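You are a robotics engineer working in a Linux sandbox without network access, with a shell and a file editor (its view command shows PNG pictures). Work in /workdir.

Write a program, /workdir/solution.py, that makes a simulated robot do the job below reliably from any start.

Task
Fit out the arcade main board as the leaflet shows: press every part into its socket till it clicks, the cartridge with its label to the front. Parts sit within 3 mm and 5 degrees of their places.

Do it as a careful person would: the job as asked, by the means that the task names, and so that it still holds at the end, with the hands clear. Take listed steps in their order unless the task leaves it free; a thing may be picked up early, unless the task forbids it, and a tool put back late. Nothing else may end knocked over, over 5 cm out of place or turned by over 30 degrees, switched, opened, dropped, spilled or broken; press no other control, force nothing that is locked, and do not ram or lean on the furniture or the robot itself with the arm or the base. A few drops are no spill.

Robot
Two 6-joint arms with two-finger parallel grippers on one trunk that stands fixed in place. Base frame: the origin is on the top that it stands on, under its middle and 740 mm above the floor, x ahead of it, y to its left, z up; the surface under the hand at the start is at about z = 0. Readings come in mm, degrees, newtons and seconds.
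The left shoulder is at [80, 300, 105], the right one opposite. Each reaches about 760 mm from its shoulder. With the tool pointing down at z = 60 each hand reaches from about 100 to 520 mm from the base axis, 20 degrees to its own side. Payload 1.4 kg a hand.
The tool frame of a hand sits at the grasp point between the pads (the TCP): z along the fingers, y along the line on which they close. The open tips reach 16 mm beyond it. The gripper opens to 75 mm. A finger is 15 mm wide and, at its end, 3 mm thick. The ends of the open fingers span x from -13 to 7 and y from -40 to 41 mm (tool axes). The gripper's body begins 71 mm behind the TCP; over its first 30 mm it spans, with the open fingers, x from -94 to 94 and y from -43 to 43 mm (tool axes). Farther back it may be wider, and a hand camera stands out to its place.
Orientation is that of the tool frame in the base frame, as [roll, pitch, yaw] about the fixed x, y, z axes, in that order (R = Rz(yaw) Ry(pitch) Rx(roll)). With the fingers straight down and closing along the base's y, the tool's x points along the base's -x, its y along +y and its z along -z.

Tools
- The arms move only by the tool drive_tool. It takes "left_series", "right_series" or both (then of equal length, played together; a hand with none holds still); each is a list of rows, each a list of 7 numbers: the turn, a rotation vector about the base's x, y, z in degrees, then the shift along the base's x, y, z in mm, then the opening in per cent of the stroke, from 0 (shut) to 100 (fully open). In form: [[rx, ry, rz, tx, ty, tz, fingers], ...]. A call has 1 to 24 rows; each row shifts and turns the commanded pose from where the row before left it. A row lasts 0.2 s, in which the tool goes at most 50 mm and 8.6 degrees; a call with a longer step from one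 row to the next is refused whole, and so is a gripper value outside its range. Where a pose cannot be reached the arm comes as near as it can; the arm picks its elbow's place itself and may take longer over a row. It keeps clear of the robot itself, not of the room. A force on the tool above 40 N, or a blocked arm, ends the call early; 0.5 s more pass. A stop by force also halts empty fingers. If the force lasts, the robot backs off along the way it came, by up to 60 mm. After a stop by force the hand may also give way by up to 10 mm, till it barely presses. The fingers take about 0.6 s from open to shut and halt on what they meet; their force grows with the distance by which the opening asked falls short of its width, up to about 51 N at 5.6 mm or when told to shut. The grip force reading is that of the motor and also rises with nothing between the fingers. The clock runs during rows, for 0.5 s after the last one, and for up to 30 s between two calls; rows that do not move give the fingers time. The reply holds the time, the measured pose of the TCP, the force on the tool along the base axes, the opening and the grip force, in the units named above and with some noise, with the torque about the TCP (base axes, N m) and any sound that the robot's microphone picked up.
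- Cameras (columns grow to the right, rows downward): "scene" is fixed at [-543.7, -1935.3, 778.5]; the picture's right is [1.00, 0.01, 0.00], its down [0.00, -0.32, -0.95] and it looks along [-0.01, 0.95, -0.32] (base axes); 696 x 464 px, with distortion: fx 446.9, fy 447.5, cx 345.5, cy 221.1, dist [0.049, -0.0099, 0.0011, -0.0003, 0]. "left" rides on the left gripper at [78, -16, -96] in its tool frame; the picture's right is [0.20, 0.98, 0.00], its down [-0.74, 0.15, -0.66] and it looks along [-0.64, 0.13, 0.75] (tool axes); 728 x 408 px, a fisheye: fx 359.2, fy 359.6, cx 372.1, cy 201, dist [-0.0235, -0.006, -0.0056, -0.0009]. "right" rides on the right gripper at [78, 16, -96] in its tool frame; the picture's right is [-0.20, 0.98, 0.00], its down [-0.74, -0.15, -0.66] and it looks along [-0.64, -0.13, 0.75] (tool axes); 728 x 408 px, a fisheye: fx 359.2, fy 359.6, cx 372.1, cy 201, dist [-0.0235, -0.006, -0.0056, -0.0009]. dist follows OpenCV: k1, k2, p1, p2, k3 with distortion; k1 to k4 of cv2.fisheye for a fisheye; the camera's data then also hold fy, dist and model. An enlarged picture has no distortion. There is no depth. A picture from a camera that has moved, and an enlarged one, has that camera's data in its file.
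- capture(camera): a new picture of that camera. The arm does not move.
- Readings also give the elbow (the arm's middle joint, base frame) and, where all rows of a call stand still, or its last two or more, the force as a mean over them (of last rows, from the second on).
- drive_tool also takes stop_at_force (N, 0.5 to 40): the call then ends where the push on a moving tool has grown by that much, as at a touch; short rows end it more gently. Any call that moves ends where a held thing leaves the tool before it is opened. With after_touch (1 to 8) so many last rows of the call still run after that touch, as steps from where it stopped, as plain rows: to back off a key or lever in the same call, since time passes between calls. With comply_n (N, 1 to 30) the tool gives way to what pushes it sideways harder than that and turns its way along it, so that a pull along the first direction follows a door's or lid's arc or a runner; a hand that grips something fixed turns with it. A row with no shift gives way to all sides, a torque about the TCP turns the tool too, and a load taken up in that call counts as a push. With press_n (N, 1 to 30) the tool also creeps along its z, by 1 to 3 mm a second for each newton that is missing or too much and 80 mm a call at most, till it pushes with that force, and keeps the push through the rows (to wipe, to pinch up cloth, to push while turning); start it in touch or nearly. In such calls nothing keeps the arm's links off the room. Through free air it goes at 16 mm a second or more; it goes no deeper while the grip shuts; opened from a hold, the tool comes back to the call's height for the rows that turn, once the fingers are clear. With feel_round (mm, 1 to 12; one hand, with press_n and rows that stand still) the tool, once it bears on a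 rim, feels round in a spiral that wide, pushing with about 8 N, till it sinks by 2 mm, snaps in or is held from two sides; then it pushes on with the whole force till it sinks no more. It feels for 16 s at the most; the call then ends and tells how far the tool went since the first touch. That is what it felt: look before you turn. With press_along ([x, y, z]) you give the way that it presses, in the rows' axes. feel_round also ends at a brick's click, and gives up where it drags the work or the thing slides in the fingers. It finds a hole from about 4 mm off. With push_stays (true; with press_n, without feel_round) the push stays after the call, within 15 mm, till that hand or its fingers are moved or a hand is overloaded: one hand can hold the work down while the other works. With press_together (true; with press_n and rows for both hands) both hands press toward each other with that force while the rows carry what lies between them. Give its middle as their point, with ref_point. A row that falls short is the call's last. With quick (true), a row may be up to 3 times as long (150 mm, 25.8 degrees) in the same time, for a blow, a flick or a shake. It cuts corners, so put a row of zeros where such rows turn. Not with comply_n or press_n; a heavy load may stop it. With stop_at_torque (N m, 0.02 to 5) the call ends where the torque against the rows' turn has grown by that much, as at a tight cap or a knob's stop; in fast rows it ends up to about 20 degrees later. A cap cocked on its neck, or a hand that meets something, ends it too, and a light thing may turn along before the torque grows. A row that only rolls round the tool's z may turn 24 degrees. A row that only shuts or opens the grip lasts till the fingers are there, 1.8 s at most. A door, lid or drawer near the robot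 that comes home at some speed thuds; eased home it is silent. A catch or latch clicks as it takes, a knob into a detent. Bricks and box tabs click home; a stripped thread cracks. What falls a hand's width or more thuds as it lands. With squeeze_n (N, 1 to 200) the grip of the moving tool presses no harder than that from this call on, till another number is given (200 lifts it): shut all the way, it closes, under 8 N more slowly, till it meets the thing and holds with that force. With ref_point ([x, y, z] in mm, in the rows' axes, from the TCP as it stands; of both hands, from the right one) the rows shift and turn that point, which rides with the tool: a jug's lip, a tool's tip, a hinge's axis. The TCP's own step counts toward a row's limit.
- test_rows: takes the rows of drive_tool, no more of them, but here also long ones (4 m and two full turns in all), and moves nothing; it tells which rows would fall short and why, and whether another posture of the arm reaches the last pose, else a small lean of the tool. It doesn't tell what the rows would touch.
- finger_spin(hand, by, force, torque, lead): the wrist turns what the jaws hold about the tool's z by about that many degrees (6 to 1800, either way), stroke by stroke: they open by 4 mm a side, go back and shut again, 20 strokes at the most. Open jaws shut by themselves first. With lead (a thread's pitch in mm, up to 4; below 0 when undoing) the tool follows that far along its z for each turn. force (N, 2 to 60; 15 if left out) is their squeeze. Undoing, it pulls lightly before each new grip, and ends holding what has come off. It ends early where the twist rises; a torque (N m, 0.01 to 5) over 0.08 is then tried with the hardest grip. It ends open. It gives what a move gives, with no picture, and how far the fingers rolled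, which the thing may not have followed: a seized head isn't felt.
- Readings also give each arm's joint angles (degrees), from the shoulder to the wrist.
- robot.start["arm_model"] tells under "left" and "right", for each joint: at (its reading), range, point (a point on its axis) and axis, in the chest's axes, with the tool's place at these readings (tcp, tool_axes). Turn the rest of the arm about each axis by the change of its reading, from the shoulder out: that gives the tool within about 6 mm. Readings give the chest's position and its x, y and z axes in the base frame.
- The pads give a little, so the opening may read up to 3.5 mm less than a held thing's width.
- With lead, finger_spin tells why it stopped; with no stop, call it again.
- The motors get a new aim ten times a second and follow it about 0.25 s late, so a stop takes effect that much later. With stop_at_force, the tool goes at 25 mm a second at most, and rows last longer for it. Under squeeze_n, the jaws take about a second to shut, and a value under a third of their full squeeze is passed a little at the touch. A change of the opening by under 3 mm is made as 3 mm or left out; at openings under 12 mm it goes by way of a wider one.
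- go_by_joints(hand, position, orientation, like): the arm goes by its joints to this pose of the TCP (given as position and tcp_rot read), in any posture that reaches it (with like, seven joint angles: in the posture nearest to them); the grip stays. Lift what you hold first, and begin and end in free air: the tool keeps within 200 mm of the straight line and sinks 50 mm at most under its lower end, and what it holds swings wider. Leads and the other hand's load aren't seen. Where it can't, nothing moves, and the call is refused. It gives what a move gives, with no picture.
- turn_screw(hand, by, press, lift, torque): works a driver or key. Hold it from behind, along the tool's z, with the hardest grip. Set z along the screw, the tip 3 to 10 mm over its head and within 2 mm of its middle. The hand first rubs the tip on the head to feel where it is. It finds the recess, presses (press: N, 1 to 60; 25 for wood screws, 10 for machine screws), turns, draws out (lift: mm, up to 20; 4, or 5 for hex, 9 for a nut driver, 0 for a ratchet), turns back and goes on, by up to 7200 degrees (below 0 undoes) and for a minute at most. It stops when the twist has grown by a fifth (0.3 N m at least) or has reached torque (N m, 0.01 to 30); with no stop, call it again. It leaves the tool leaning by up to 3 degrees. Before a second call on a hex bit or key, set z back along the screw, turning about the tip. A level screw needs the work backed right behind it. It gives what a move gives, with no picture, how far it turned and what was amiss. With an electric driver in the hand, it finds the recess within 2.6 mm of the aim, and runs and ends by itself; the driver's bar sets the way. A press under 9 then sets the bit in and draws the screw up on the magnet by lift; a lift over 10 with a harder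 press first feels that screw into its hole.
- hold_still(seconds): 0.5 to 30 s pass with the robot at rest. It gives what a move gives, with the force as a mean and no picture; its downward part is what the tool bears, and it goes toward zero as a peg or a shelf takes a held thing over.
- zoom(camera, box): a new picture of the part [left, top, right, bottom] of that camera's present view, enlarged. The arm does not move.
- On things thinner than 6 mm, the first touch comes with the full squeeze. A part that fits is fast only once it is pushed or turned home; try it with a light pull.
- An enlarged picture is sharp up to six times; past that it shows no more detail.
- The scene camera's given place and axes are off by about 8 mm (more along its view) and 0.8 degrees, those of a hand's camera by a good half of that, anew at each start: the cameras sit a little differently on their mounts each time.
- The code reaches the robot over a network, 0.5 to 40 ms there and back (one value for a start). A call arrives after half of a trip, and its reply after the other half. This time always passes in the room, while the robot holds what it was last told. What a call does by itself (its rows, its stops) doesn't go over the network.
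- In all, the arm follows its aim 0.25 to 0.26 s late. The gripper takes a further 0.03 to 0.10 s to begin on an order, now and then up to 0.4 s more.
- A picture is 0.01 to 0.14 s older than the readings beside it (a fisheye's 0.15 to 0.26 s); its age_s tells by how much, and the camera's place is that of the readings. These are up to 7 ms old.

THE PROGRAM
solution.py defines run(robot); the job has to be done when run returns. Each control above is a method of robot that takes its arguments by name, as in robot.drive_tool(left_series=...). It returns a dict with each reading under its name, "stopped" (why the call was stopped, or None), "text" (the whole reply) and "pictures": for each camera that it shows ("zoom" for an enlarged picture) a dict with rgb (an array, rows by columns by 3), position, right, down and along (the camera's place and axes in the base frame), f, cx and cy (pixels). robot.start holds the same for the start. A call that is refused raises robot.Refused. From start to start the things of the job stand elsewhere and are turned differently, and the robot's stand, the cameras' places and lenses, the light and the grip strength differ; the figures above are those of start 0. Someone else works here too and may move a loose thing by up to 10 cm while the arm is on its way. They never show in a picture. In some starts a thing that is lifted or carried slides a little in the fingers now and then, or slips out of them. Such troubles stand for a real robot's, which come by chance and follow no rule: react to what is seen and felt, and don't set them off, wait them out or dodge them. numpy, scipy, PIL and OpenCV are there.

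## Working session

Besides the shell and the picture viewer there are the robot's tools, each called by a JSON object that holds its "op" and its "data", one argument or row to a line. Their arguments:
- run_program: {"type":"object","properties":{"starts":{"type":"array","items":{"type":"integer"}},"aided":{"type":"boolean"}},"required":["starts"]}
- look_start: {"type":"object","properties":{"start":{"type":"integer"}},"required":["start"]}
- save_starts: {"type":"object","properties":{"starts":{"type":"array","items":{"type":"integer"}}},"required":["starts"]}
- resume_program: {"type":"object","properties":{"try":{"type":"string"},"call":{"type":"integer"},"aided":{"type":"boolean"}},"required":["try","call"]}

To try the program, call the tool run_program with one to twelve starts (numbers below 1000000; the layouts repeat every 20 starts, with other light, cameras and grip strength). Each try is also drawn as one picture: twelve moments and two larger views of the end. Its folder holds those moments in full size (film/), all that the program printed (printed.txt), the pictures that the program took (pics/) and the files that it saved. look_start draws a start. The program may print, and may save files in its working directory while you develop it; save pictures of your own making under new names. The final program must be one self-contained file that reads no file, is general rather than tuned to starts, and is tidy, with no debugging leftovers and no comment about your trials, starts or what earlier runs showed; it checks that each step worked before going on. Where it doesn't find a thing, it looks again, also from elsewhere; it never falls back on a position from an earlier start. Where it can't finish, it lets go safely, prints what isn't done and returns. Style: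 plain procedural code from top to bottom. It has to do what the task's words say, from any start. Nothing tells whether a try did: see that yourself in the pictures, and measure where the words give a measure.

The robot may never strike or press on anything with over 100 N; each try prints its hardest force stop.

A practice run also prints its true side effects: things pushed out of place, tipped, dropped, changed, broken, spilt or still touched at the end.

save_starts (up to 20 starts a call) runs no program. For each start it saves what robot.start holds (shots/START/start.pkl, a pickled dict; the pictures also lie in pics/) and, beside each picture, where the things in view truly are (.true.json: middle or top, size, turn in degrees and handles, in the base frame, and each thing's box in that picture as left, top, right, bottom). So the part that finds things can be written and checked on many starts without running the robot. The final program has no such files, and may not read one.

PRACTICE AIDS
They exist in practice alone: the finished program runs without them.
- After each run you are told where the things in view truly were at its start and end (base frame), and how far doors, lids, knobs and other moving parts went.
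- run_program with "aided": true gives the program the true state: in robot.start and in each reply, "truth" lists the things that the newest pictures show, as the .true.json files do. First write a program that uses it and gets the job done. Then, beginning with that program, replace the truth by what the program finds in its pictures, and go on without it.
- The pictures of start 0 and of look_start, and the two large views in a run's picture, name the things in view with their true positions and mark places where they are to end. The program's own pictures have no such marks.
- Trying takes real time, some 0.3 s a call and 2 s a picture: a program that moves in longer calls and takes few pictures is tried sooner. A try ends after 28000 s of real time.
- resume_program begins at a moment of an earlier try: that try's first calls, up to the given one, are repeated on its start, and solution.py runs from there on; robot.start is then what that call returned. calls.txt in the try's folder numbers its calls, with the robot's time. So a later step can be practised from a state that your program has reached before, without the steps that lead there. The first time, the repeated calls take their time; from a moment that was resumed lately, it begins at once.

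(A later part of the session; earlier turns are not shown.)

```bash
cd /workdir/src; cat p3_tray.py; cat p4_parts.py
```

```text
# ---------------------------------------------------------------------------------------------
# Finding the trays

def from_above(picture, height, xs, ys):
    """The picture laid out on a level grid, and where it shows that grid at all."""
    grid = np.stack(np.meshgrid(xs, ys, [height], indexing="ij"), -1)[:, :, 0]
    seen = place(inverse(picture["camera"]), grid)
    spots = pixels(picture, seen)
    rows, columns = picture["rgb"].shape[:2]
    shown = (spots > 2).all(2) & (spots < (columns - 3, rows - 3)).all(2) & (seen[..., 2] > 20)
    return grid, sample(picture["rgb"], spots).astype(np.float32), shown


def see_tray(hand, pictures):
    """The level pose of the grey rectangle on a hand's side, or None."""
    xs, ys = np.arange(30.0, 630, 1.5), np.arange(-300.0, 300, 1.5) + 290 * SIDE[hand]
    slopes = []
    for picture in pictures:
        grid, rgb, shown = from_above(picture, 8.0, xs, ys)
        if state["board"] is not None:
            shown &= (np.abs(place(inverse(state["board"]), grid)[..., :2]) > (131, 91)).any(2)
        light = np.log(cv2.GaussianBlur(rgb.mean(2), (0, 0), 0.7) + 10)
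        shown = cv2.erode(shown.astype(np.uint8), np.ones((5, 5)))
        slopes.append(np.dstack(np.gradient(light)) * shown[..., None])
    best, middle = (0.0, None), (len(xs) - 1) / 2
    long, short = (np.round((TRAY_HALF[::-1] - 1.5) / 1.5)).astype(int)
    for yaw in np.arange(-90.0, 90, 1.5):
        warp = cv2.getRotationMatrix2D((middle, middle), -yaw, 1)
        turned = np.array([cv2.warpAffine(slope @ turn(2, yaw)[:2, :2].astype(np.float32), warp, slope.shape[:2])
                           for slope in slopes])
        edges = np.tanh((np.abs(turned) - 1.5 * np.abs(turned[..., ::-1])).clip(0).max(0) / 0.05)
        ends = cv2.blur(cv2.GaussianBlur(edges[..., 0], (0, 0), 1.5), (2 * short, 1))
        sides = cv2.blur(cv2.GaussianBlur(edges[..., 1], (0, 0), 1.5), (1, 2 * long))
        score = sum(np.sqrt(np.roll(lines, sign * half, axis).clip(0)) for sign in (1, -1)
                    for lines, half, axis in ((ends, long, 0), (sides, short, 1))) / 4
        at = np.unravel_index(score.argmax(), score.shape)
        if score[at] > best[0]:
            offset = turn(2, yaw)[:2, :2] @ (np.array(at) - middle) * 1.5
            best = score[at], level(xs.mean() + offset[0], ys.mean() + offset[1], 0, yaw - 90)
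    say("tray", best[0].round(2), best[1][:2, 3].round(1), round(heading(best[1])))  #D
    return best[1] if best[0] > 0.76 else None


# ---------------------------------------------------------------------------------------------
# Convex solids, each a list of planes (outward normal and offset)

def box(pose, half, low, top):
    normals = np.vstack([pose[:3, :3].T, -pose[:3, :3].T])
    return np.c_[normals, -normals @ pose[:3, 3] - (half[0], half[1], top, half[0], half[1], -low)]


def part_solid(kind, pose):
    model = KINDS[kind]
    return box(pose, np.maximum(model["half"], 2), 0, model["top"])


def part_corners(kind):
    x, y = KINDS[kind]["half"]
    return np.array(list(itertools.product((-x, x), (-y, y), (0, KINDS[kind]["top"]))), float)


def seat(name):
    """The pose of the seated part in the board's frame."""
    return shift(*SOCKETS[name][1:4])


def board_solids(filled):
    """The board, its sockets and the parts in the filled ones, in the board's frame."""
    solids = [box(np.eye(4), BOARD_HALF, -PCB_TOP, -3)]
    for name, (kind, x, y, floor, mouth) in SOCKETS.items():
        outside = (7, 7) if kind == "knob" else np.add(KINDS[kind]["foot"], 2.9)
        solids.append(box(shift(x, y, 0), outside, 0, floor if kind == "knob" else mouth))
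        if name in filled:
            solids.append(part_solid(kind, seat(name)))
    return solids + [box(shift(x, y, 0), (4, 4), 0, 9) for x, y in ((-27, 38), (64, 30), (68, -35))]


def tray_solids(side):
    """The rim and the nests of a tray, in the base frame."""
    solids = []
    for sign in (1, -1):
        solids.append(box(shift(sign * (TRAY_HALF[0] - 1.5), 0, 0), (1.5, TRAY_HALF[1]), 0, 9))
        solids.append(box(shift(0, sign * (TRAY_HALF[1] - 1.5), 0), (TRAY_HALF[0], 1.5), 0, 9))
    for name, (x, y) in NESTS[side].items():
        kind, _, _, floor, mouth = SOCKETS[name]
        outside = (3, 3) if kind == "knob" else np.add(KINDS[kind]["foot"], 3.5)
        solids.append(box(shift(x, y, TRAY_FLOOR), outside, 0, min(mouth - floor, 9)))
    return carried(state["trays"][side], solids)


def leaflet_stand():
    """The space behind the trays, where the leaflet leans back on its stand."""
    return [np.array([[-0.93, 0, 0.37, 0.93 * (tray[0, 3] + TRAY_HALF[1] + 50)]])
            for side, tray in state["trays"].items() if side == "right"]


def obstacles(but=None):
    """All that stands on the bench, in the base frame, except one loose part and its nest."""
    solids = [solid for side in state["trays"] for solid in tray_solids(side)]
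    solids += carried(state["board"], board_solids(state["filled"])) + leaflet_stand()
    if but is not None and but["nested"]:
        solids = [solid for solid in solids if clearance(place(but["pose"], [(0, 0, 3)]), [solid]) > 0]
    return solids + [part_solid(part["kind"], part["pose"]) for part in state["parts"] if part is not but]


def has_room(kind, pose, solids):
    """Tells whether a loose part could be at this pose: not deep in the solids, nor one that is seated."""
    model = KINDS[kind]
    seated = [part_solid(kind, state["board"] @ seat(name)) for name in state["filled"] if SOCKETS[name][0] == kind]
    if upright(pose) and clearance(place(pose, [middle_of(kind)]), seated) < 6:
        return False
    x, y = np.maximum(np.subtract(model["half"], 4.5 if kind == "knob" else 2.5), 0)
    inside = itertools.product(np.linspace(-x, x, 7), (-y, 0, y), np.linspace(model["low"] + 2.5, model["top"] - 2.5, 6))
    return clearance(place(pose, list(inside)), solids) > -0.5


def floor_at(point):
    """The height of the tray, the board or the bench under a point."""
    floors = [(tray, TRAY_HALF, TRAY_FLOOR) for tray in state["trays"].values()]
    for pose, half, height in floors + [(state["board"], BOARD_HALF, PCB_TOP)]:
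        if np.all(np.abs(place(inverse(pose), (*point[:2], 0))[:2]) < half):
            return height
    return 0.0


def carried(pose, solids):
    return [planes @ inverse(pose) for planes in solids]


def hand_points(width):
    """Points all over the fingers and under the gripper's body, in the tool's frame."""
    points = []
    for z in (16, 13, 10, 6, 2, -2, -7, -12, -18, -24, -31, -39, -47, -55):
        back, thick = (np.interp(-z, -FINGER[:, 0], FINGER[:, i]) for i in (1, 2))
        ys = width / 2 + np.linspace(0, thick, int(thick / 4) + 2)
        points += [(x, side * y, z) for x in (back, 5.7) for y in ys for side in (1, -1)]
        points += [(x, side * y, z) for x in np.arange(back, 5.7, 3.0 if z > -10 else 6.0)
                   for y in ys[[0, -1]] for side in (1, -1)]
    points += [(x, y, -71) for x in np.linspace(-94, 94, 25) for y in np.linspace(-43, 43, 9)]
    return np.array(points + [(110, y, -96) for y in (-40, 0, 40)], float)


def clearance(points, solids):
    """About how far the nearest of the points is from the solids."""
    return min(((points @ planes[:, :3].T + planes[:, 3]).max(1).min() for planes in solids), default=99.0)


def finger_solids(pose, width):
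    solids = []
    for side in (1, -1):
        for lower, upper in ((0, 3), (2, 5)):
            corners = [(x, side * (width / 2 + y), z) for z, back, thick in FINGER[lower:upper]
                       for x in (back, 5.7) for y in (0, thick)]
            solids.append(np.unique(ConvexHull(place(pose, corners)).equations.round(5), axis=0))
    return solids


def hand_solids(width):
    """Fingers, body and camera of a hand, in the tool's frame."""
    return finger_solids(np.eye(4), width) + [box(shift(8, 0, 0), (102, 43), -130, -71)]


def hidden(eye, points, solids, margin):
    """Tells for each point whether one of the solids stands between it and the eye."""
    behind = np.zeros(len(points), bool)
    for planes in solids:
        rate = (points - eye) @ planes[:, :3].T
        meets = -(planes[:, :3] @ eye + planes[:, 3] - margin) / np.where(rate == 0, 1e-9, rate)
        enters, leaves = np.where(rate < 0, meets, 0).max(1), np.where(rate < 0, 1, meets).min(1)
        behind |= enters < np.minimum(leaves, 1)
    return behind


# ---------------------------------------------------------------------------------------------
# Matching the outline of a part to pictures

def colour_mask(picture, hue):
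    """How much each pixel, from 0 to 1, looks like a part of this hue."""
    maps = picture.setdefault("maps", {})
    if hue in maps:
        return maps[hue]
    if "hsv" not in maps:
        rgb = cv2.GaussianBlur(picture["rgb"].astype(np.float32), (0, 0), 0.9)
        few = rgb[::7, ::7].reshape(-1, 3) + 1
        grey = few[(few.max(1) < 1.45 * few.min(1)) & (few.min(1) > 45)]
        cast = np.median(grey / grey.mean(1, keepdims=True), 0) if len(grey) > 300 else 1
        maps["hsv"] = cv2.cvtColor((rgb / cast).astype(np.float32), cv2.COLOR_RGB2HSV)
    tone, saturation, value = np.moveaxis(maps["hsv"], 2, 0)
    plain = np.clip((0.33 - saturation) / 0.1, 0, 1)
    scale = picture["f"] / np.clip(picture["camera"][2, 3] - 15, 110, 260)
    if hue == "striped":
        disc = cv2.getStructuringElement(cv2.MORPH_ELLIPSE, (int(3.5 * scale) | 1,) * 2)
        lines = cv2.morphologyEx(np.log(value + 15), cv2.MORPH_TOPHAT, disc) * plain
        disc = cv2.getStructuringElement(cv2.MORPH_ELLIPSE, (int(7.5 * scale) | 1,) * 2)
        mask = np.clip((cv2.morphologyEx(lines, cv2.MORPH_CLOSE, disc) - 0.1) / 0.15, 0, 1)
    elif hue in ("white", "dark"):
        small = cv2.resize(np.clip(value, 0, 255).astype(np.uint8), None, fx=0.125, fy=0.125)
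        ground = cv2.resize(cv2.medianBlur(small, int(7 * scale) | 1), value.shape[::-1])
        ratio = (value + 5) / (ground + 5.0)
        mask = plain * np.clip((ratio - 1.08) / 0.2 if hue == "white" else (0.97 - ratio) / 0.15, 0, 1)
    else:
        inside = (hue[1] - hue[0]) / 2 - np.abs(wrap(tone - np.mean(hue)))
        mask = (np.clip(inside / 4 + 0.5, 0, 1) * np.clip((saturation - 0.24) / 0.14, 0, 1)
                * np.clip((value * saturation - 8) / 10, 0, 1))
    maps[hue] = mask.astype(np.float32)
    return maps[hue]


def edge_maps(picture, hue, blur):
    """At a blur in pixels: the edges by direction, and the colour mask with its slopes."""
    maps = picture.setdefault("maps", {})
    blur = 1.4 ** max(round(np.log(blur) / np.log(1.4)), 0)
    gain = 2.5 * blur / 8
    if blur not in maps:
        light = cv2.GaussianBlur(np.sqrt(picture["rgb"].astype(np.float32) + 10), (0, 0), blur)
        du, dv = cv2.Sobel(light, -1, 1, 0) * gain, cv2.Sobel(light, -1, 0, 1) * gain
        tensor = np.dstack([(du * du).sum(2), (du * dv).sum(2), (dv * dv).sum(2)])
        near = cv2.dilate(np.sqrt(tensor[..., 0] + tensor[..., 2]), np.ones((int(3 * blur) | 1,) * 2))
        maps[blur] = tensor / (cv2.GaussianBlur(near, (0, 0), blur)[..., None] + 0.7) ** 2
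    if (hue, blur) not in maps:
        mask = cv2.GaussianBlur(colour_mask(picture, hue), (0, 0), blur)
        maps[hue, blur] = np.dstack([cv2.Sobel(mask, -1, 1, 0) * gain, cv2.Sobel(mask, -1, 0, 1) * gain, mask])
    return maps[blur], maps[hue, blur]


def prism_lines(x, y, low, top, corners=4, taper=0.0):
    """The edges of a box, or with more corners of a round post: two ends and two faces' normals."""
    ring = np.array([(x, y, 0), (-x, y, 0), (-x, -y, 0), (x, -y, 0)], float)
    if corners > 4:
        ring = np.array([turn(2, 360 * i / corners)[:3, 0] * x for i in range(corners)])
    sides = np.cross(np.roll(ring, -1, 0) - ring, UP)
    sides /= np.linalg.norm(sides, axis=1, keepdims=True)
    upper, lower = ring + top * UP, ring - taper * np.sign(ring) + low * UP
    lines = []
    for i, side in enumerate(sides):
        j = (i + 1) % corners
        lines += [(upper[i], upper[j], side, UP), (lower[i], lower[j], side, -UP),
                  (lower[i], upper[i], side, sides[i - 1])]
    return lines


def along_lines(lines, spacing):
    """Points along edges, the edges' directions and the normals of their two faces."""
    rows = []
    for a, b, first, second in np.array(lines, float):
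        length = np.linalg.norm(b - a)
        count = round(length / spacing / (4 if first @ second == 1 else 1) + 0.35)
        rows += [(a + (b - a) * (i + 0.5) / count, (b - a) / length, first, second) for i in range(count)]
    return np.moveaxis(np.array(rows), 1, 0)


def part_edges(kind, spacing, from_below):
    model = KINDS[kind]
    x, y = np.array(model["half"]) - model["edge"]
    low, top = model["low"] + model["edge"], model["top"] - model["edge"]
    if kind == "heat sink":
        fins = [] if from_below else [((at, -y, top), (at, y, top), UP, UP) for at in FINS]
        return along_lines(prism_lines(x, y, 0 if from_below else top - 0.3, top) + fins, spacing)
    lines = prism_lines(x, y, low, top, 24 if kind == "knob" else 4, model.get("taper", 0))
    if "card" in kind:
        # Seen edge on, only its short edges tell where a card ends, so they count for more.
        lines += 6 * [line for line in lines if np.linalg.norm(line[0] - line[1]) < 2]
    if model["low"]:
        lines += [line for line in prism_lines(*model["foot"], model["sole"], model["low"]) if line[3][2] < 1]
    return along_lines(lines, spacing)


def foot_edges(kind):
    """The edges that tell which way round a part is: contacts, the ends of fins, the knob's hole, a stub."""
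    (x, y), low = KINDS[kind]["foot"], KINDS[kind]["low"]
    if "card" in kind:
        lines = [((at, side * y, 1), (at, side * y, 4), (0, side, 0), (0, side, 0))
                 for at in np.arange(3 - x, x - 3, 0.7) for side in (1, -1)]
    elif kind == "heat sink":
        lines = [((at, side * y, 7), (at, side * y, 21), (0, side, 0), (0, side, 0)) for at in FINS for side in (1, -1)]
    elif kind == "knob":
        lines = [(a, b, -UP, -UP) for a, b, _, face in prism_lines(3.2, 3.2, 0, 1, 16) if face[2] < 0]
    else:
        lines = [line for line in prism_lines(x, y, KINDS[kind].get("sole", 0), low) if line[3][2] < 1]
    return along_lines(lines, 0.7)


def outline(picture, kind, pose, lowest=0.0, solids=(), spacing=2.0):
    """The edge points of a part that a picture shows, with their outward normals in the picture.

    rim marks those where the part's hue ends; share tells how much of all is in sight.
    """
    edges, maps = state.setdefault("edges", {}), picture.setdefault("maps", {})
    model, view = KINDS[kind], inverse(picture["camera"]) @ pose
    eye = inverse(view)[:3, 3]
    from_below = eye[2] < 0 and "base" in model
    if (kind, spacing, from_below) not in edges:
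        edges[kind, spacing, from_below] = part_edges(kind, spacing, from_below)
    if "screens" not in maps:
        maps["screens"] = finger_solids(picture["tool"], picture["width"]) + carried(state["board"], board_solids(())[:1])
    points, along, first, second = edges[kind, spacing, from_below]
    rays, stub = eye - points, points[:, 2] < model["low"]
    faces = np.array([(rays * first).sum(1) > 0, (rays * second).sum(1) > 0])
    rim, bend = faces.sum(0) == 1, (first * second).sum(1)
    out = np.cross(along, rays)
    out *= (np.where((out * (first + second)).sum(1) > 0, 1, -1) / np.linalg.norm(out, axis=1))[:, None]
    points = points + model["edge"] * ~stub[:, None] * np.where(rim[:, None], out, (first + second) / 2 ** 0.5)
    facing = (rim | faces.all(0) & ((bend < 0.5) | (bend == 1))) & (points[:, 2] >= lowest - 0.01)
    if model["low"] > lowest:
        halves = (box(np.eye(4), model["half"], model["low"], model["top"]), stub), \
                 (box(np.eye(4), model["foot"], model["sole"], model["low"]), ~stub)
        for solid, others in halves:
            facing &= ~(others & hidden(eye, points, [solid], 0.3))
            if "plain" in model:
                rim &= ~(others & hidden(eye, points - rays, [solid], 0.3))
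        rim &= ~stub | ("plain" in model)
    if kind == "knob":
        brow = faces.all(0) & (second[:, 2] > 0)
        out[brow] *= np.sign(out[brow, 2:])
        rim = brow | rim & (faces[0] | (second[:, 2] == 0))
    if from_below:
        rim = second[:, 2] < 0
        out[rim & faces[0]] *= np.sign(out[rim & faces[0], 2:])
    if "card" in kind:
        rim &= points[:, 2] > 5
    points, along, out, rim = points[facing], along[facing], out[facing], rim[facing]
    spots = pixels(picture, place(view, points))
    run = pixels(picture, place(view, points + 0.1 * along)) - spots
    lengths = np.linalg.norm(run, axis=1) + 1e-9
    normals = run[:, ::-1] * (1, -1) / lengths[:, None]
    normals *= np.sign(((pixels(picture, place(view, points + 0.1 * out)) - spots) * normals).sum(1))[:, None]
    shown = (spots > 4).all(1) & (spots < np.array(picture["rgb"].shape[1::-1]) - 5).all(1)
    shown &= ~hidden(picture["camera"][:3, 3], place(pose, points), [*maps["screens"], *solids], 0.7)
    return dict(points=points[shown], normals=normals[shown], rim=rim[shown], lengths=lengths[shown],
                hue=model["base" if from_below else "hue"], share=lengths[shown].sum() / lengths.sum())


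def likeness(picture, kind, drawn, poses, blur):
    """How well, up to 1, an outline matches the picture at each of these poses; blur is in mm."""
    points, normals, rim, lengths, hue = (drawn[key] for key in ("points", "normals", "rim", "lengths", "hue"))
    if rim.sum() < 3:
        return np.zeros(len(poses))
    views = inverse(picture["camera"]) @ poses
    seen = points @ views[:, :3, :3].transpose(0, 2, 1) + views[:, None, :3, 3]
    edges, colour = edge_maps(picture, hue, blur * picture["f"] / max(seen[..., 2].mean(), 50))
    spots = pixels(picture, seen)
    u, v = normals.T
    sharp = np.sqrt((sample(edges, spots) * np.c_[u * u, 2 * u * v, v * v]).sum(2).clip(0))
    colour = sample(colour, spots)
    step = -(colour[:, rim, :2] * normals[rim]).sum(2) @ lengths[rim] / lengths[rim].sum()
    share = 0.5 if blur > 0.4 else 0.3
    if hue in ("white", "dark") and np.linalg.norm((picture["tool"] - poses[0])[:3, 3]) < SHADOW:
        share = 0
    weights = np.where(rim, 1.0, 0.6) * lengths
    return (1 - share) * sharp @ weights / weights.sum() + share * step


def motions(steps):
    """Many small poses at once, as nudge() gives one."""
    poses = np.tile(np.eye(4), (len(steps), 1, 1))
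    poses[:, :3, :3] = Rotation.from_rotvec(steps[:, :3], degrees=True).as_matrix()
    poses[:, :3, 3] = steps[:, 3:]
    return poses


def fit_part(pictures, kind, pose, frame, spread, blurs, stiff=0.004, lowest=0.0, solids=()):
    """Improves a part's pose; gives it with its likeness.

    The pose may turn and shift along the axes of the frame by about the six spreads.
    """
    random, spread = np.random.default_rng(0), np.asarray(spread, float)
    mean, scatter, inner = np.zeros(6), np.eye(6), inverse(frame) @ pose
    for blur in blurs:
        best = frame @ nudge(mean * spread) @ inner
        drawn = [outline(picture, kind, best, lowest, solids, 1.0 if blur < 0.5 else 2.0) for picture in pictures]
        shares = np.array([each["share"] for each in drawn]) + 1e-6
        for _ in range(4):
            tries = np.vstack([mean, mean + random.standard_normal((250, 6)) @ np.linalg.cholesky(scatter).T])
            poses = frame @ motions(tries * spread) @ inner
            match = shares @ [likeness(picture, kind, each, poses, blur)
                              for picture, each in zip(pictures, drawn)] / shares.sum()
            elite = tries[np.argsort(stiff * (tries ** 2).sum(1) - match)[:20]]
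            mean = elite.mean(0)
            scatter = 0.2 * scatter + 1.1 * np.cov(elite.T) + 1e-6 * np.eye(6)
        scatter = 1.5 * scatter + np.diag(np.minimum(0.3 * blur / (spread + 1e-9), 0.3) ** 2)
    return frame @ nudge(mean * spread) @ inner, match.max()


def middle_of(kind):
    return np.array([0, 0, (KINDS[kind]["low"] + KINDS[kind]["top"]) / 2])


def about_middle(kind, pose):
    """The level frame at the middle of a part's body."""
    return level(*place(pose, middle_of(kind)), heading(pose))


def underside(kind, pose):
    """The height of a part's lowest point."""
    model = KINDS[kind]
    if kind == "knob":
        return place(pose, [(0, 0, 0), (0, 0, model["top"])])[:, 2].min() - 10 * np.hypot(*pose[2, :2])
    corners = [(x * half[0], y * half[1], z) for x in (1, -1) for y in (1, -1) for half, z in
               ((model["foot"], 0), (model["half"], model["low"]), (model["half"], model["top"]))]
    return place(pose, corners)[:, 2].min()


def upright(pose):
    return pose[2, 2] > 0.94


def rests(kind):
    """The ways a part can rest on a floor, its middle over the origin; the upright one first."""
    ways = [np.eye(4), turn(0, 180 if kind == "heat sink" else 90), turn(0, 180), turn(1, 90)]
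    ways = ways[:4 if KINDS[kind]["low"] else 2]
    return [shift(*-place(way, middle_of(kind))[:2], -underside(kind, way)) @ way for way in ways]


def coarse_poses(pictures, kind, tiles, ways, heights, solids):
    """Distinct poses on these tiles at which a part's outline roughly matches, the best first."""
    model, found, poses = KINDS[kind], [], []
    offsets = np.array(list(itertools.product(range(-7, 8, 2), range(-7, 8, 2), heights)))
    slides = motions(np.c_[np.zeros((len(offsets), 3)), offsets])
    for rest in ways:
        hue = model["hue"] if upright(rest) else model.get("base", model["hue"])
        masks = [cv2.dilate(edge_maps(picture, hue, 4)[1][..., 2], np.ones((45, 45))) for picture in pictures]
        tops = np.array(tiles) + (0, 0, place(rest, part_corners(kind))[:, 2].max() - 4)
        shade = [sample(mask, pixels(picture, place(inverse(picture["camera"]), tops))[None])[0]
                 for picture, mask in zip(pictures, masks)]
        circle = 1 if kind == "knob" and upright(rest) else 360 if model["low"] and abs(rest[2, 2]) < 0.5 else 180
        yaws = range(0, circle, 6 if model["half"][0] > 15 else 12)
        for tile in np.nonzero(np.sort(shade, 0)[-2:].mean(0) > (0.3 if kind != "knob" else 0.1))[0]:
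            best = 0, None
            for yaw in yaws:
                pose = level(*tiles[tile], yaw) @ rest
                drawn = [outline(picture, kind, pose, sunk_in(kind, pose), spacing=4.0) for picture in pictures]
                shares = np.array([each["share"] for each in drawn])
                match = shares @ [likeness(picture, kind, each, slides @ pose, 1.3)
                                  for picture, each in zip(pictures, drawn)] / (0.3 + shares.sum())
                if match.max() > best[0]:
                    best = match.max(), slides[match.argmax()] @ pose
            if best[0] > 0.15 and has_room(kind, shift(0, 0, 9) @ best[1], solids):
                found.append(best)
    for _, pose in sorted(found, key=lambda each: -each[0]):
        if all(apart(kind, pose, other) > 9 or np.abs(pose - other)[2, :3].max() > 0.5 for other in poses):
            poses.append(pose)
    return poses[:5 * len(ways)]


def refined(pictures, kind, poses, spread, blurs):
    """These poses fitted to the pictures, each with its likeness, the best first."""
    fits = [fit_part(pictures, kind, pose, about_middle(kind, pose), spread, blurs, lowest=sunk_in(kind, pose))
            for pose in poses]
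    return sorted(fits, key=lambda fit: -fit[1])


def search_standing(pictures, kind, tiles):
    poses = coarse_poses(pictures, kind, tiles, rests(kind)[:1], (0,), ())
    return refined(pictures, kind, poses, (1, 1, 4, 1, 1, 1), (1.0, 0.6))


def search_fallen(pictures, kind, tiles):
    """Fits of a part that rests in any way: on the floor, on top of a nest or socket, or leaning on one."""
    spread, blurs, leaning = (9, 9, 6, 2, 2, 2), (1.6, 1.0, 1.0, 0.6), []
    fits = refined(pictures, kind, coarse_poses(pictures, kind, tiles, rests(kind), (0, 5), obstacles()), spread, blurs)
    for (pose, _), axis, lean in itertools.product(fits[:3], (0, 1), (-20, 20)):
        middle = about_middle(kind, pose)
        pose = middle @ turn(axis, lean) @ inverse(middle) @ pose
        leaning.append(shift(0, 0, floor_at(middle[:2, 3]) - underside(kind, pose)) @ pose)
    return [(pose, match * min(sum(outline(picture, kind, pose)["share"] for picture in pictures) / 1.4, 1))
            for pose, match in fits + refined(pictures, kind, leaning, spread, (2.5, *blurs))]


def apart(kind, pose, other):
    return np.linalg.norm(place(pose - other, middle_of(kind)))


def sunk_in(kind, pose):
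    """How much of a part's outline a nest may hide from below."""
    return (6.0 if "card" in kind else KINDS[kind]["low"]) * upright(pose)


def foot_signs(picture, kind, pose):
    """Above zero if the picture shows the part's foot where this pose has it, below if it doesn't."""
    model, view = KINDS[kind], inverse(picture["camera"]) @ pose
    points, along, first, second = foot_edges(kind)
    eye = inverse(view)[:3, 3]
    spots = pixels(picture, place(view, points))
    shown = np.maximum(((eye - points) * first).sum(1), ((eye - points) * second).sum(1)) > 20
    shown &= (spots > 4).all(1) & (spots < len(picture["rgb"]) - 5).all(1)
    shown &= ~hidden(picture["camera"][:3, 3], place(pose, points), finger_solids(picture["tool"], picture["width"]), 1)
    if model["low"]:
        shown &= ~hidden(eye, points, [box(np.eye(4), model["half"], model["low"], model["top"])], 0.5)
    u, v = (pixels(picture, place(view, points + 0.1 * along)) - spots).T
    edges = sample(edge_maps(picture, model["hue"], 0.4 * picture["f"] / view[2, 3])[0], spots[None])[0]
    sharp = np.sqrt((edges * np.c_[v * v, -2 * u * v, u * u]).sum(1).clip(0) / (u * u + v * v + 1e-12))
    return (shown * (sharp - 0.3)).mean()


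def foot_first(pictures, kind, pose, leans):
    """Of the ways in which a part's body fills about the same place, the one that its foot bears out."""
    model, middle, best = KINDS[kind], shift(*middle_of(kind)), (-9.0, pose)
    size = np.array([*model["half"], (model["top"] - model["low"]) / 2])
    for (axis, angle), spin, lean in itertools.product(((0, 0), (0, 90), (0, 180), (0, 270), (1, 90), (1, 270)),
                                                       (0,) if kind == "knob" else (0, 90), leans):
        way = turn(axis, angle) @ turn(2, spin)
        if np.abs(np.abs(way[:3, :3] @ size) - size).max() > 3.1:
            continue
        trial = pose @ middle @ way @ turn(0, lean) @ inverse(middle)
        trial, match = fit_part(pictures, kind, trial, about_middle(kind, trial), (5, 5, 4, 2, 2, 2),
                                (1.6, 1.0, 0.6, 0.4), lowest=sunk_in(kind, trial))
        gap = underside(kind, trial) - floor_at(place(trial, middle_of(kind)))
        signs = np.mean([foot_signs(picture, kind, trial) for picture in pictures])
        flat = np.abs(trial[2, :3]).max() > 0.99
        score = match + signs + 0.06 * upright(trial) + 0.05 * flat - 0.03 * max(-gap - 2, 0) - 0.006 * max(gap - 2, 0)
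        say("      way", axis, angle, spin, lean, "match %.2f signs %.2f gap %.1f score %.2f" % (match, signs, gap, score), "tilt %.0f" % np.degrees(np.arccos(trial[2, 2])))  #D
        if score > best[0]:
            best = score, trial
    return best[1]


def tiles_round(middle, half):
    """Points on the floor, 15 mm apart, over a rectangle about a level pose."""
    points = [place(middle, (x, y, 0)) for x in np.arange(-half[0], half[0] + 1, 15)
              for y in np.arange(-half[1], half[1] + 1, 15)]
    return [(x, y, floor_at((x, y))) for x, y, _ in points]
```

```bash
cd /workdir/src; cat p5_look.py; cat p9_run.py; cat dev_tail.py t_drop.py
```

```text
# ---------------------------------------------------------------------------------------------
# Looking round

def view_pose(hand, target, height, roll=0.0, side=0.0, ahead=-0.3):
    """A reachable pose from which the camera looks at a point from a tool height, or None."""
    for lean in range(0, 41, 5):
        pose = facing(hand, *target[:2], height, roll, lean, side)
        for _ in range(3):
            camera = pose @ lens_mount(hand)
            ray = camera[:3, :3] @ (0, ahead, 1)
            hit = camera[:3, 3] + ray * (target[2] - camera[2, 3]) / ray[2]
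            pose = facing(hand, *(pose[:2, 3] + target[:2] - hit[:2]), height, roll, lean, side)
        if (reach(hand, pose) > 4 and in_bounds(hand, pose)
                and clearance(place(pose, hand_points(STROKE)), [TRUNK] + leaflet_stand()) > 15):
            return pose
    return None


def use(hand):
    """Gets the other hand out of the way."""
    if state["busy"] not in (None, hand):
        park(state["busy"])
    state["busy"] = hand


def find_board(hand):
    """Looks for the board from afar, then for its vias; tells whether it was found."""
    use(hand)
    for x, y, z in ((250, 220, 155), (300, 110, 140), (330, 300, 140), (220, 40, 130)):
        fly(hand, eased(hand, facing(hand, x, y * SIDE[hand], z, 0, 3)), None if state["held"][hand] else STROKE)
        middle = blue_patch(wide_picture(hand))
        pose = None if middle is None else view_pose(hand, middle, 130)
        if pose is not None:
            fly(hand, pose)
            picture = zoom(hand, 0, -0.25, 0.55)
            board = see_board(picture)
            if board is not None:
                note_view(picture, board)
                if not state["calibrated"][hand]:
                    fit_arms()
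                return True
    return False


def calibrate(hand):
    """Looks at the board from several sides and learns the arm's errors from it."""
    use(hand)
    pictures = []
    for height, roll, side, dx, dy in VIEWS:
        aim = state["board"][:3, 3] + (dx, dy * SIDE[hand], 0)
        pose = view_pose(hand, aim, height, roll * SIDE[hand], side)
        if pose is not None and fly(hand, pose, STROKE):
            pictures.append(zoom(hand, 0, -0.25, 0.55))
            board = see_board(pictures[-1])
            if board is not None:
                note_view(pictures[-1], board)
            elif not find_board(hand):
                return
    fit_arms()
    if hand not in state["tips"] and len(pictures) > 2:
        tips = find_fingertips(hand, pictures)
        if tips is not None:
            state["tips"][hand] = tips
            fit_arms()
    state["calibrated"][hand] = True
    say(hand, "vias", [p["vias"] for p in pictures], "tips", hand in state["tips"], "rms", fit_arms()[42:].std().round(2))  #D


def find_tray(hand):
    use(hand)
    pictures = []
    for x, y in ((250, 290), (330, 220), (300, 380), (240, 160), (210, 400), (380, 300)):
        fly(hand, eased(hand, facing(hand, x, y * SIDE[hand], 160)), STROKE)
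        pictures.append(zoom(hand, 0, -0.4, 0.8))
        tray = see_tray(hand, pictures) if len(pictures) > 1 else None
        if tray is not None:
            state["trays"][hand] = tray
            return True
    return False


def front_first(pictures, kind, pose):
    """The pose, turned half round if the part's front mark is on its other side."""
    model, darkness, weights = KINDS[kind], np.zeros(2), np.zeros(2)
    ways = [pose, pose @ turn(2, 180)]
    for picture, way in itertools.product(pictures, (0, 1)):
        eye = picture["camera"][:3, 3]
        points = place(ways[way], [(x, -model["half"][1], z) for x, z in model["mark"]])
        slant = (points.mean(0) - eye) @ ways[way][:3, 1] / np.linalg.norm(points.mean(0) - eye)
        spots = pixels(picture, place(inverse(picture["camera"]), points))
        shown = ~hidden(eye, points, finger_solids(picture["tool"], picture["width"]), 1.0)
        shown &= (spots > 0).all(1) & (spots < len(picture["rgb"])).all(1)
        if slant > 0.1 and shown.any():
            dark = 1 - sample(colour_mask(picture, model["hue"]), spots[None, shown]).mean()
            darkness[way] += slant * shown.mean() * (dark - 0.3)
            weights[way] += slant * shown.mean()
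    say("   front", kind, (darkness / (weights + 1e-9)).round(2), weights.round(2))  #D
    return ways[int(darkness[1] > darkness[0])]


def views_of(point, half):
    """Pictures of a place from three sides; half is the tangent of half their field."""
    for hand in sorted(SIDE, key=lambda hand: -SIDE[hand] * point[1]):
        target = np.array([*point[:2], floor_at(point) + 10])
        poses = [view_pose(hand, target, 130, roll, 0, -0.45) for roll in (0, 75, -75)]
        poses = [pose for pose in poses if pose is not None]
        if len(poses) > 1:
            use(hand)
            return [zoom(hand, 0, -0.4, half) for pose in poses if fly(hand, pose, STROKE)]
    return []


def side_of(kind):
    return "left" if kind in TRAY_KINDS["left"] else "right"


def lacking(kind):
    """How many parts of a kind are neither seated nor found."""
    needed = sum(socket[0] == kind and name not in state["filled"] for name, socket in SOCKETS.items())
    return needed - len(known(kind))


def nest_of(kind, pose, within):
    """The nest or empty socket in which a part at this pose stands, as the pose of its foot; or None."""
    places = [(name, state["trays"][side] @ shift(x, y, TRAY_FLOOR))
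              for side in state["trays"] for name, (x, y) in NESTS[side].items()]
    places += [(name, state["board"] @ seat(name)) for name in SOCKETS if name not in state["filled"]]
    for name, nest in places:
        skew = wrap(2 * (heading(pose) - heading(nest))) / 2
        if (KINDS[SOCKETS[name][0]]["foot"] == KINDS[kind]["foot"] and pose[2, 2] > 0.996
                and np.linalg.norm((pose - nest)[:2, 3]) < within and (abs(skew) < 4.5 or kind == "knob")):
            return nest
    return None


def note_part(pictures, kind, pose, nest):
    """Lists a part, set down on what it rests on."""
    if "mark" in KINDS[kind]:
        pose = front_first(pictures, kind, pose)
    elif upright(pose) and pose[:3, 0] @ state["board"][:3, 0] < 0:
        pose = pose @ turn(2, 180)
    floor = floor_at(place(pose, middle_of(kind)))
    if nest is not None:
        skew = wrap(2 * (heading(pose) - heading(nest))) / 2
        pose = levelled(pose, floor if floor == TRAY_FLOOR else pose[2, 3]) @ turn(2, -skew)
    elif pose[2, 2] > 0.996 and abs(pose[2, 3] - floor) < 3:
        pose = levelled(pose, floor)
    elif not upright(pose) and underside(kind, pose) < floor + 3.5:
        pose = shift(0, 0, floor - underside(kind, pose)) @ pose
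    state["parts"].append(dict(kind=kind, pose=pose, nested=nest is not None))
    say("  found", kind, pose[:3, 3].round(1), "heading %.0f tilt %.0f" % (heading(pose), np.degrees(np.arccos(min(pose[2, 2], 1)))), "nested" * (nest is not None))  #D


def note_parts(pictures, kind, tiles, standing):
    """Lists the lacking parts of a kind: those that plainly stand, then the likeliest in any way of resting."""
    sure = KINDS[kind]["sure"]
    plain = [(pose, match) for pose, match in standing
             if nest_of(kind, pose, 2.5) is not None or match > sure + 0.08 and "card" not in kind]
    for fits in (plain, None):
        if fits is None and lacking(kind) > 0:
            fits = search_fallen(pictures, kind, tiles) + [(pose, match + 0.03) for pose, match in standing]
            fits.sort(key=lambda fit: -fit[1])
        say("  fits", kind, [round(float(match), 2) for _, match in fits or ()][:6])  #D
        for pose, match in fits or ():
            nest = nest_of(kind, pose, 2.5)
            solids = obstacles(dict(pose=pose, nested=nest is not None)) + state["phantoms"]
            if (match > min(sure, 0.48) and lacking(kind) > 0 and has_room(kind, shift(0, 0, 2) @ pose, solids)
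                    and -4 < underside(kind, pose) - floor_at(place(pose, middle_of(kind))) < 14):
                leans = (0,) if match > sure + 0.08 else (0, -25, 25)
                turned = pose if nest is not None else foot_first(pictures, kind, pose, leans)
                note_part(pictures, kind, pose if upright(pose) and upright(turned) else turned, nest)


def survey(side):
    """Finds a tray and lists the parts in it anew; tells whether it found the tray."""
    if not find_tray(side):
        return False
    tray = state["trays"][side]
    state["parts"] = [part for part in state["parts"] if part["kind"] not in TRAY_KINDS[side]]
    pictures, tiles = views_of(tray[:3, 3], 0.62), tiles_round(tray, (75, 90))
    for i, picture in enumerate(pictures): keep(picture, "tray", n=COUNT[0] - len(pictures) + 1 + i)  #D
    standing = {kind: search_standing(pictures, kind, tiles)
                for kind in TRAY_KINDS[side] if lacking(kind) > 0 and pictures}
    # The parts that stand in their nests tell the tray's pose better than its rim does.
    pairs = [(pose, nest_of(kind, pose, 8)) for kind, fits in standing.items() for pose, match in fits[:lacking(kind)]
             if kind != "knob" and match > KINDS[kind]["sure"] - 0.1]
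    pairs = [(pose, nest) for pose, nest in pairs if nest is not None]
    if pairs:
        skew = np.median([wrap(2 * (heading(pose) - heading(nest))) / 2 for pose, nest in pairs])
        turned = tray @ turn(2, skew)
        offset = np.median([(pose - turned @ inverse(tray) @ nest)[:2, 3] for pose, nest in pairs], 0)
        state["trays"][side] = shift(*offset, 0) @ turned
        say("  tray by", len(pairs), offset.round(1), round(skew, 1))  #D
    for kind, fits in standing.items():
        note_parts(pictures, kind, tiles, fits)
    return True


def look_for(kind, point, radius):
    """Looks for a lacking part round a point; tells whether it found one."""
    before, pictures = lacking(kind), views_of(point, 0.62 if radius > 50 else 0.28)
    for i, picture in enumerate(pictures): keep(picture, "look", middle=point, n=COUNT[0] - len(pictures) + 1 + i)  #D
    if pictures:
        tiles = [tile for tile in tiles_round(shift(*point[:2], 0), (radius, radius))
                 if np.linalg.norm(np.subtract(tile, point)[:2]) < radius + 8]
        note_parts(pictures, kind, tiles, search_standing(pictures, kind, tiles))
    return lacking(kind) < before


def forget(part):
    state["parts"] = [other for other in state["parts"] if other is not part]


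def known(kind):
    return [part for part in state["parts"] if part["kind"] == kind]


def tray_lines():
    """The y of the right tray and of the left one; the work goes on between them."""
    return [state["trays"][side][1, 3] for side in ("right", "left")]


def hunt(kind):
    """Looks for a lacking part in its tray, then ever farther from there and from where it was lost."""
    side = side_of(kind)
    find_board(side)
    if survey(side) and known(kind):
        return True
    tray, (right, left) = state["trays"][side][:3, 3], tray_lines()
    lost = state["lost"].get(kind, tray)
    spots = [np.array([tray[0] + x, y, 0]) for x in (-125, -20, 85) for y in np.linspace(right - 110, left + 110, 7)]
    spots.sort(key=lambda spot: np.linalg.norm((spot - tray)[:2]) + 2 * np.linalg.norm((spot - lost)[:2]))
    return any(look_for(kind, spot, 90) for spot in spots)


def inspect(part):
    """Takes a closer look at how a fallen part lies; tells whether it is truly there."""
    kind = part["kind"]
    forget(part)
    if look_for(kind, place(part["pose"], middle_of(kind)), 30 if KINDS[kind]["half"][0] > 15 else 15):
        state["parts"][-1]["inspected"] = True
        return True
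    state["phantoms"].append(part_solid(kind, part["pose"]))
    return False


TRUNK = box(np.eye(4), (50, 50), 0, 600)
ROBOT = [TRUNK] + [box(shift(60, 300 * side, 0), (40, 102), 0, 20) for side in SIDE.values()]
VIEWS = ((125, 70, 8, -30, 30), (95, 30, -10, 40, 40), (95, -30, 0, -50, 0),
         (120, -80, 8, 0, -30), (95, -60, -8, 20, 40), (100, 0, 8, -20, -40))


# ---------------------------------------------------------------------------------------------
# The job

def get_bearings():
    """Finds board, trays and parts; tells whether all that the work needs is known."""
    park("right")
    for hand in (*SIDE, *SIDE):
        if not state["calibrated"][hand] and find_board(hand):
            calibrate(hand)
    if not all(state["calibrated"].values()):
        return False
    return all(survey(side) for side in reversed(SIDE))


def plan_for(name, look_ahead):
    """A plan for a socket, after sliding the board if that is needed or worth it; or None."""
    for attempt in range(3):
        for part in state["parts"]:
            part.pop("options", None)
        plan = best_plan(name, state["board"], state["filled"])
        if plan["cost"] < 1000 and (attempt or not look_ahead):
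            break
        goal = better_place(list(SOCKETS)[list(SOCKETS).index(name):])
        if goal is None:
            break
        before = state["board"]  #D
        if not slide_board(goal):
            find_board(state["busy"])
        say("SLIDE", before[:2, 3].round(), goal[:2, 3], state["board"][:2, 3].round(), round(heading(state["board"])))  #D
    say(name, round(plan["cost"]), plan.get("way"), "FIRST" * bool(plan.get("first")), "call", len(state["robot"].log))  #D
    return plan if plan["cost"] < 1000 else None


def carry_out(plan, name, sure):
    """Takes a part as planned, by way of the other hand if it lies, and presses it home."""
    part, take, first = plan["part"], plan["take"], plan["first"]
    meeting = first and meeting_place(take, first)
    if first and meeting is None:
        state["tried"] += [plan["way"]] * 30
        return False
    part["pose"] = plan["pose"]
    if not (pick(part, first or take, sure) and (not first or hand_over(first, take, meeting))
            and insert(name, take["hand"])):
        return False
    state["filled"].append(name)
    let_go(take["hand"])
    return True


def fit_socket(name):
    """Gets a part into a socket, in several attempts if need be."""
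    kind, state["phantoms"], state["tried"] = SOCKETS[name][0], [], []
    for attempt in range(8):
        if not known(kind) and not hunt(kind):
            return
        if not any(upright(part["pose"]) or "inspected" in part for part in known(kind)) and not inspect(known(kind)[0]):
            continue
        plan = plan_for(name, name in ("CPU", "USB") and attempt == 0)
        if plan is None:
            find_again(make_room(known(kind)[0]))
        elif carry_out(plan, name, 1.0 if attempt == 0 and not plan["first"] else 0.8):
            return
        else:
            say("  FAILED", name); print("FAILED", name, "held", [h for h in SIDE if state["held"][h]], "call", len(state["robot"].log))  #D
            state["tried"].append(plan["way"])
            find_again(plan["part"])


def return_board():
    """Slides the board back by as much as the robot has slid it."""
    for _ in range(3):
        goals = [shift(*-share * state["slid"], 0) @ state["board"] for share in (1.0, 0.9, 0.8, 0.7, 0.6)]
        goals = [goal for goal in goals if free_way(state["board"], goal)]
        if np.linalg.norm(state["slid"]) < 25 or not goals:
            return
        if not slide_board(goals[0]):
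            find_board(state["busy"])
        say("RETURN", goals[0][:2, 3].round(), state["board"][:2, 3].round(), round(heading(state["board"])), state["slid"].round())  #D


def run(robot):
    state.clear()
    state.update(robot=robot, reply=robot.start, board=None, slid=np.zeros(2), views=[], spell=0, tips={},
                 trays={}, parts=[], filled=[], tried=[], lost={}, phantoms=[], grasps={}, busy=None, clicked=False)
    for key, value in dict(opening=STROKE, errors=ERROR_MEAN, calibrated=False, held=None, slack=np.zeros(6)).items():
        state[key] = dict.fromkeys(SIDE, value)
    state["command"] = {hand: reading(hand) for hand in SIDE}
    state["mount"] = {hand: given_mount(hand, robot.start["pictures"][hand]) for hand in SIDE}
    try:
        if get_bearings():
            for name in SOCKETS:
                fit_socket(name)
            return_board()
    except Exception as trouble:
        traceback.print_exc()  #D
        print("Broke off:", repr(trouble))
    empty_hands()
    for hand in SIDE:
        park(hand)
    missing = [f"{kind} in {name}" for name, (kind, *_) in SOCKETS.items() if name not in state["filled"]]
    print("Not done: " + ", ".join(missing) if missing else "All parts have clicked home.")


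import pickle, traceback
DEBUG = 1
KEPT, TALLY, SAID = [], [], []
def say(*a): SAID.append(' '.join(map(str, a)))
def keep(picture, tag, **more):
    KEPT.append(dict({k: v for k, v in picture.items() if k not in ('rgb', 'maps')}, tag=tag, **{'n': COUNT[0], **more}))
    say('      [%d]' % (len(KEPT) - 1), tag)
COUNT = [0]
class Recorder:
    def __init__(s, robot): s.robot = robot; s.start = robot.start; s.log = []; s.Refused = robot.Refused; s.states = {}
    def __getattr__(s, name):
        def call(**kw):
            r = getattr(s.robot, name)(**kw)
            slim = dict(r); slim['pictures'] = {c: {k: v for k, v in p.items() if k != 'rgb'} for c, p in r.get('pictures', {}).items()}
            COUNT[0] += len(slim['pictures'])
            s.log.append((name, kw, slim)); return r
        return call
main = globals().get('test', run)
def snapshot():
    return pickle.dumps({k: v for k, v in state.items() if k not in ('robot', 'reply', 'edges')})
_fit_socket = fit_socket
def fit_socket(name):
    state['robot'].states[name] = len(state['robot'].log), snapshot()
    _fit_socket(name)
def run(robot):
    np.set_printoptions(suppress=True, linewidth=200)
    rec = Recorder(robot); KEPT.clear(); TALLY.clear(); SAID.clear(); COUNT[0] = 0
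    try: main(rec)
    finally:
        print('pecks', ' '.join('%s:%d/%d%s' % (n, a, f, '' if c else '-') for n, a, f, c in TALLY if a or not c), '| slips', sum('SLIP' in l for l in SAID), 'stops', sum('DRIVE' in l for l in SAID), 'calls', len(rec.log), 'pics', COUNT[0])
        open('debug.txt', 'w').write('\n'.join(SAID) + '\n')
        start = dict(robot.start); start['pictures'] = {c: {k: v for k, v in p.items() if k != 'rgb'} for c, p in start.get('pictures', {}).items()}
        pickle.dump(dict(start=start, log=rec.log, kept=KEPT, states=rec.states, state={k: v for k, v in state.items() if k not in ('robot', 'reply')}), open('log.pkl', 'wb'))


DROP = ["CPU", "SOUND", "RAM 1", "GAME"]
DROPPED = set()
_approach = approach
def approach(name, hand):
    if name in DROP and name not in DROPPED:
        DROPPED.add(name)
        rng = np.random.default_rng(int(abs(state["board"][0, 3]) * 100) + len(DROPPED))
        a, b = overhead(hand, tool(hand)), overhead(hand, tool_for(hand, state["board"] @ seat(name)))
        way = [a, *sweep(hand, a, b), b]
        share = rng.uniform(0, 0.9)
        fly(hand, way[int(len(way) * share)])
        say("DROP", name, round(share, 2), tool(hand)[:3, 3].round(), "call", len(state["robot"].log))
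        print("DROP", name, round(share, 2), tool(hand)[:3, 3].round(), "call", len(state["robot"].log))
        set_opening(hand, min(grip_width(hand) + 25, 75)); set_opening(hand, 0)
    return _approach(name, hand)
_run = run
_fs = fit_socket
def fit_socket(name):
    if name in ("CPU", "SOUND", "RAM 2", "RAM 1", "GAME"):
        _fs(name)
        print(name, "OK" if name in state["filled"] else "NOT", "call", len(state["robot"].log))
def return_board(): pass
def test(robot):
    DROPPED.clear()
    _run(robot)
```

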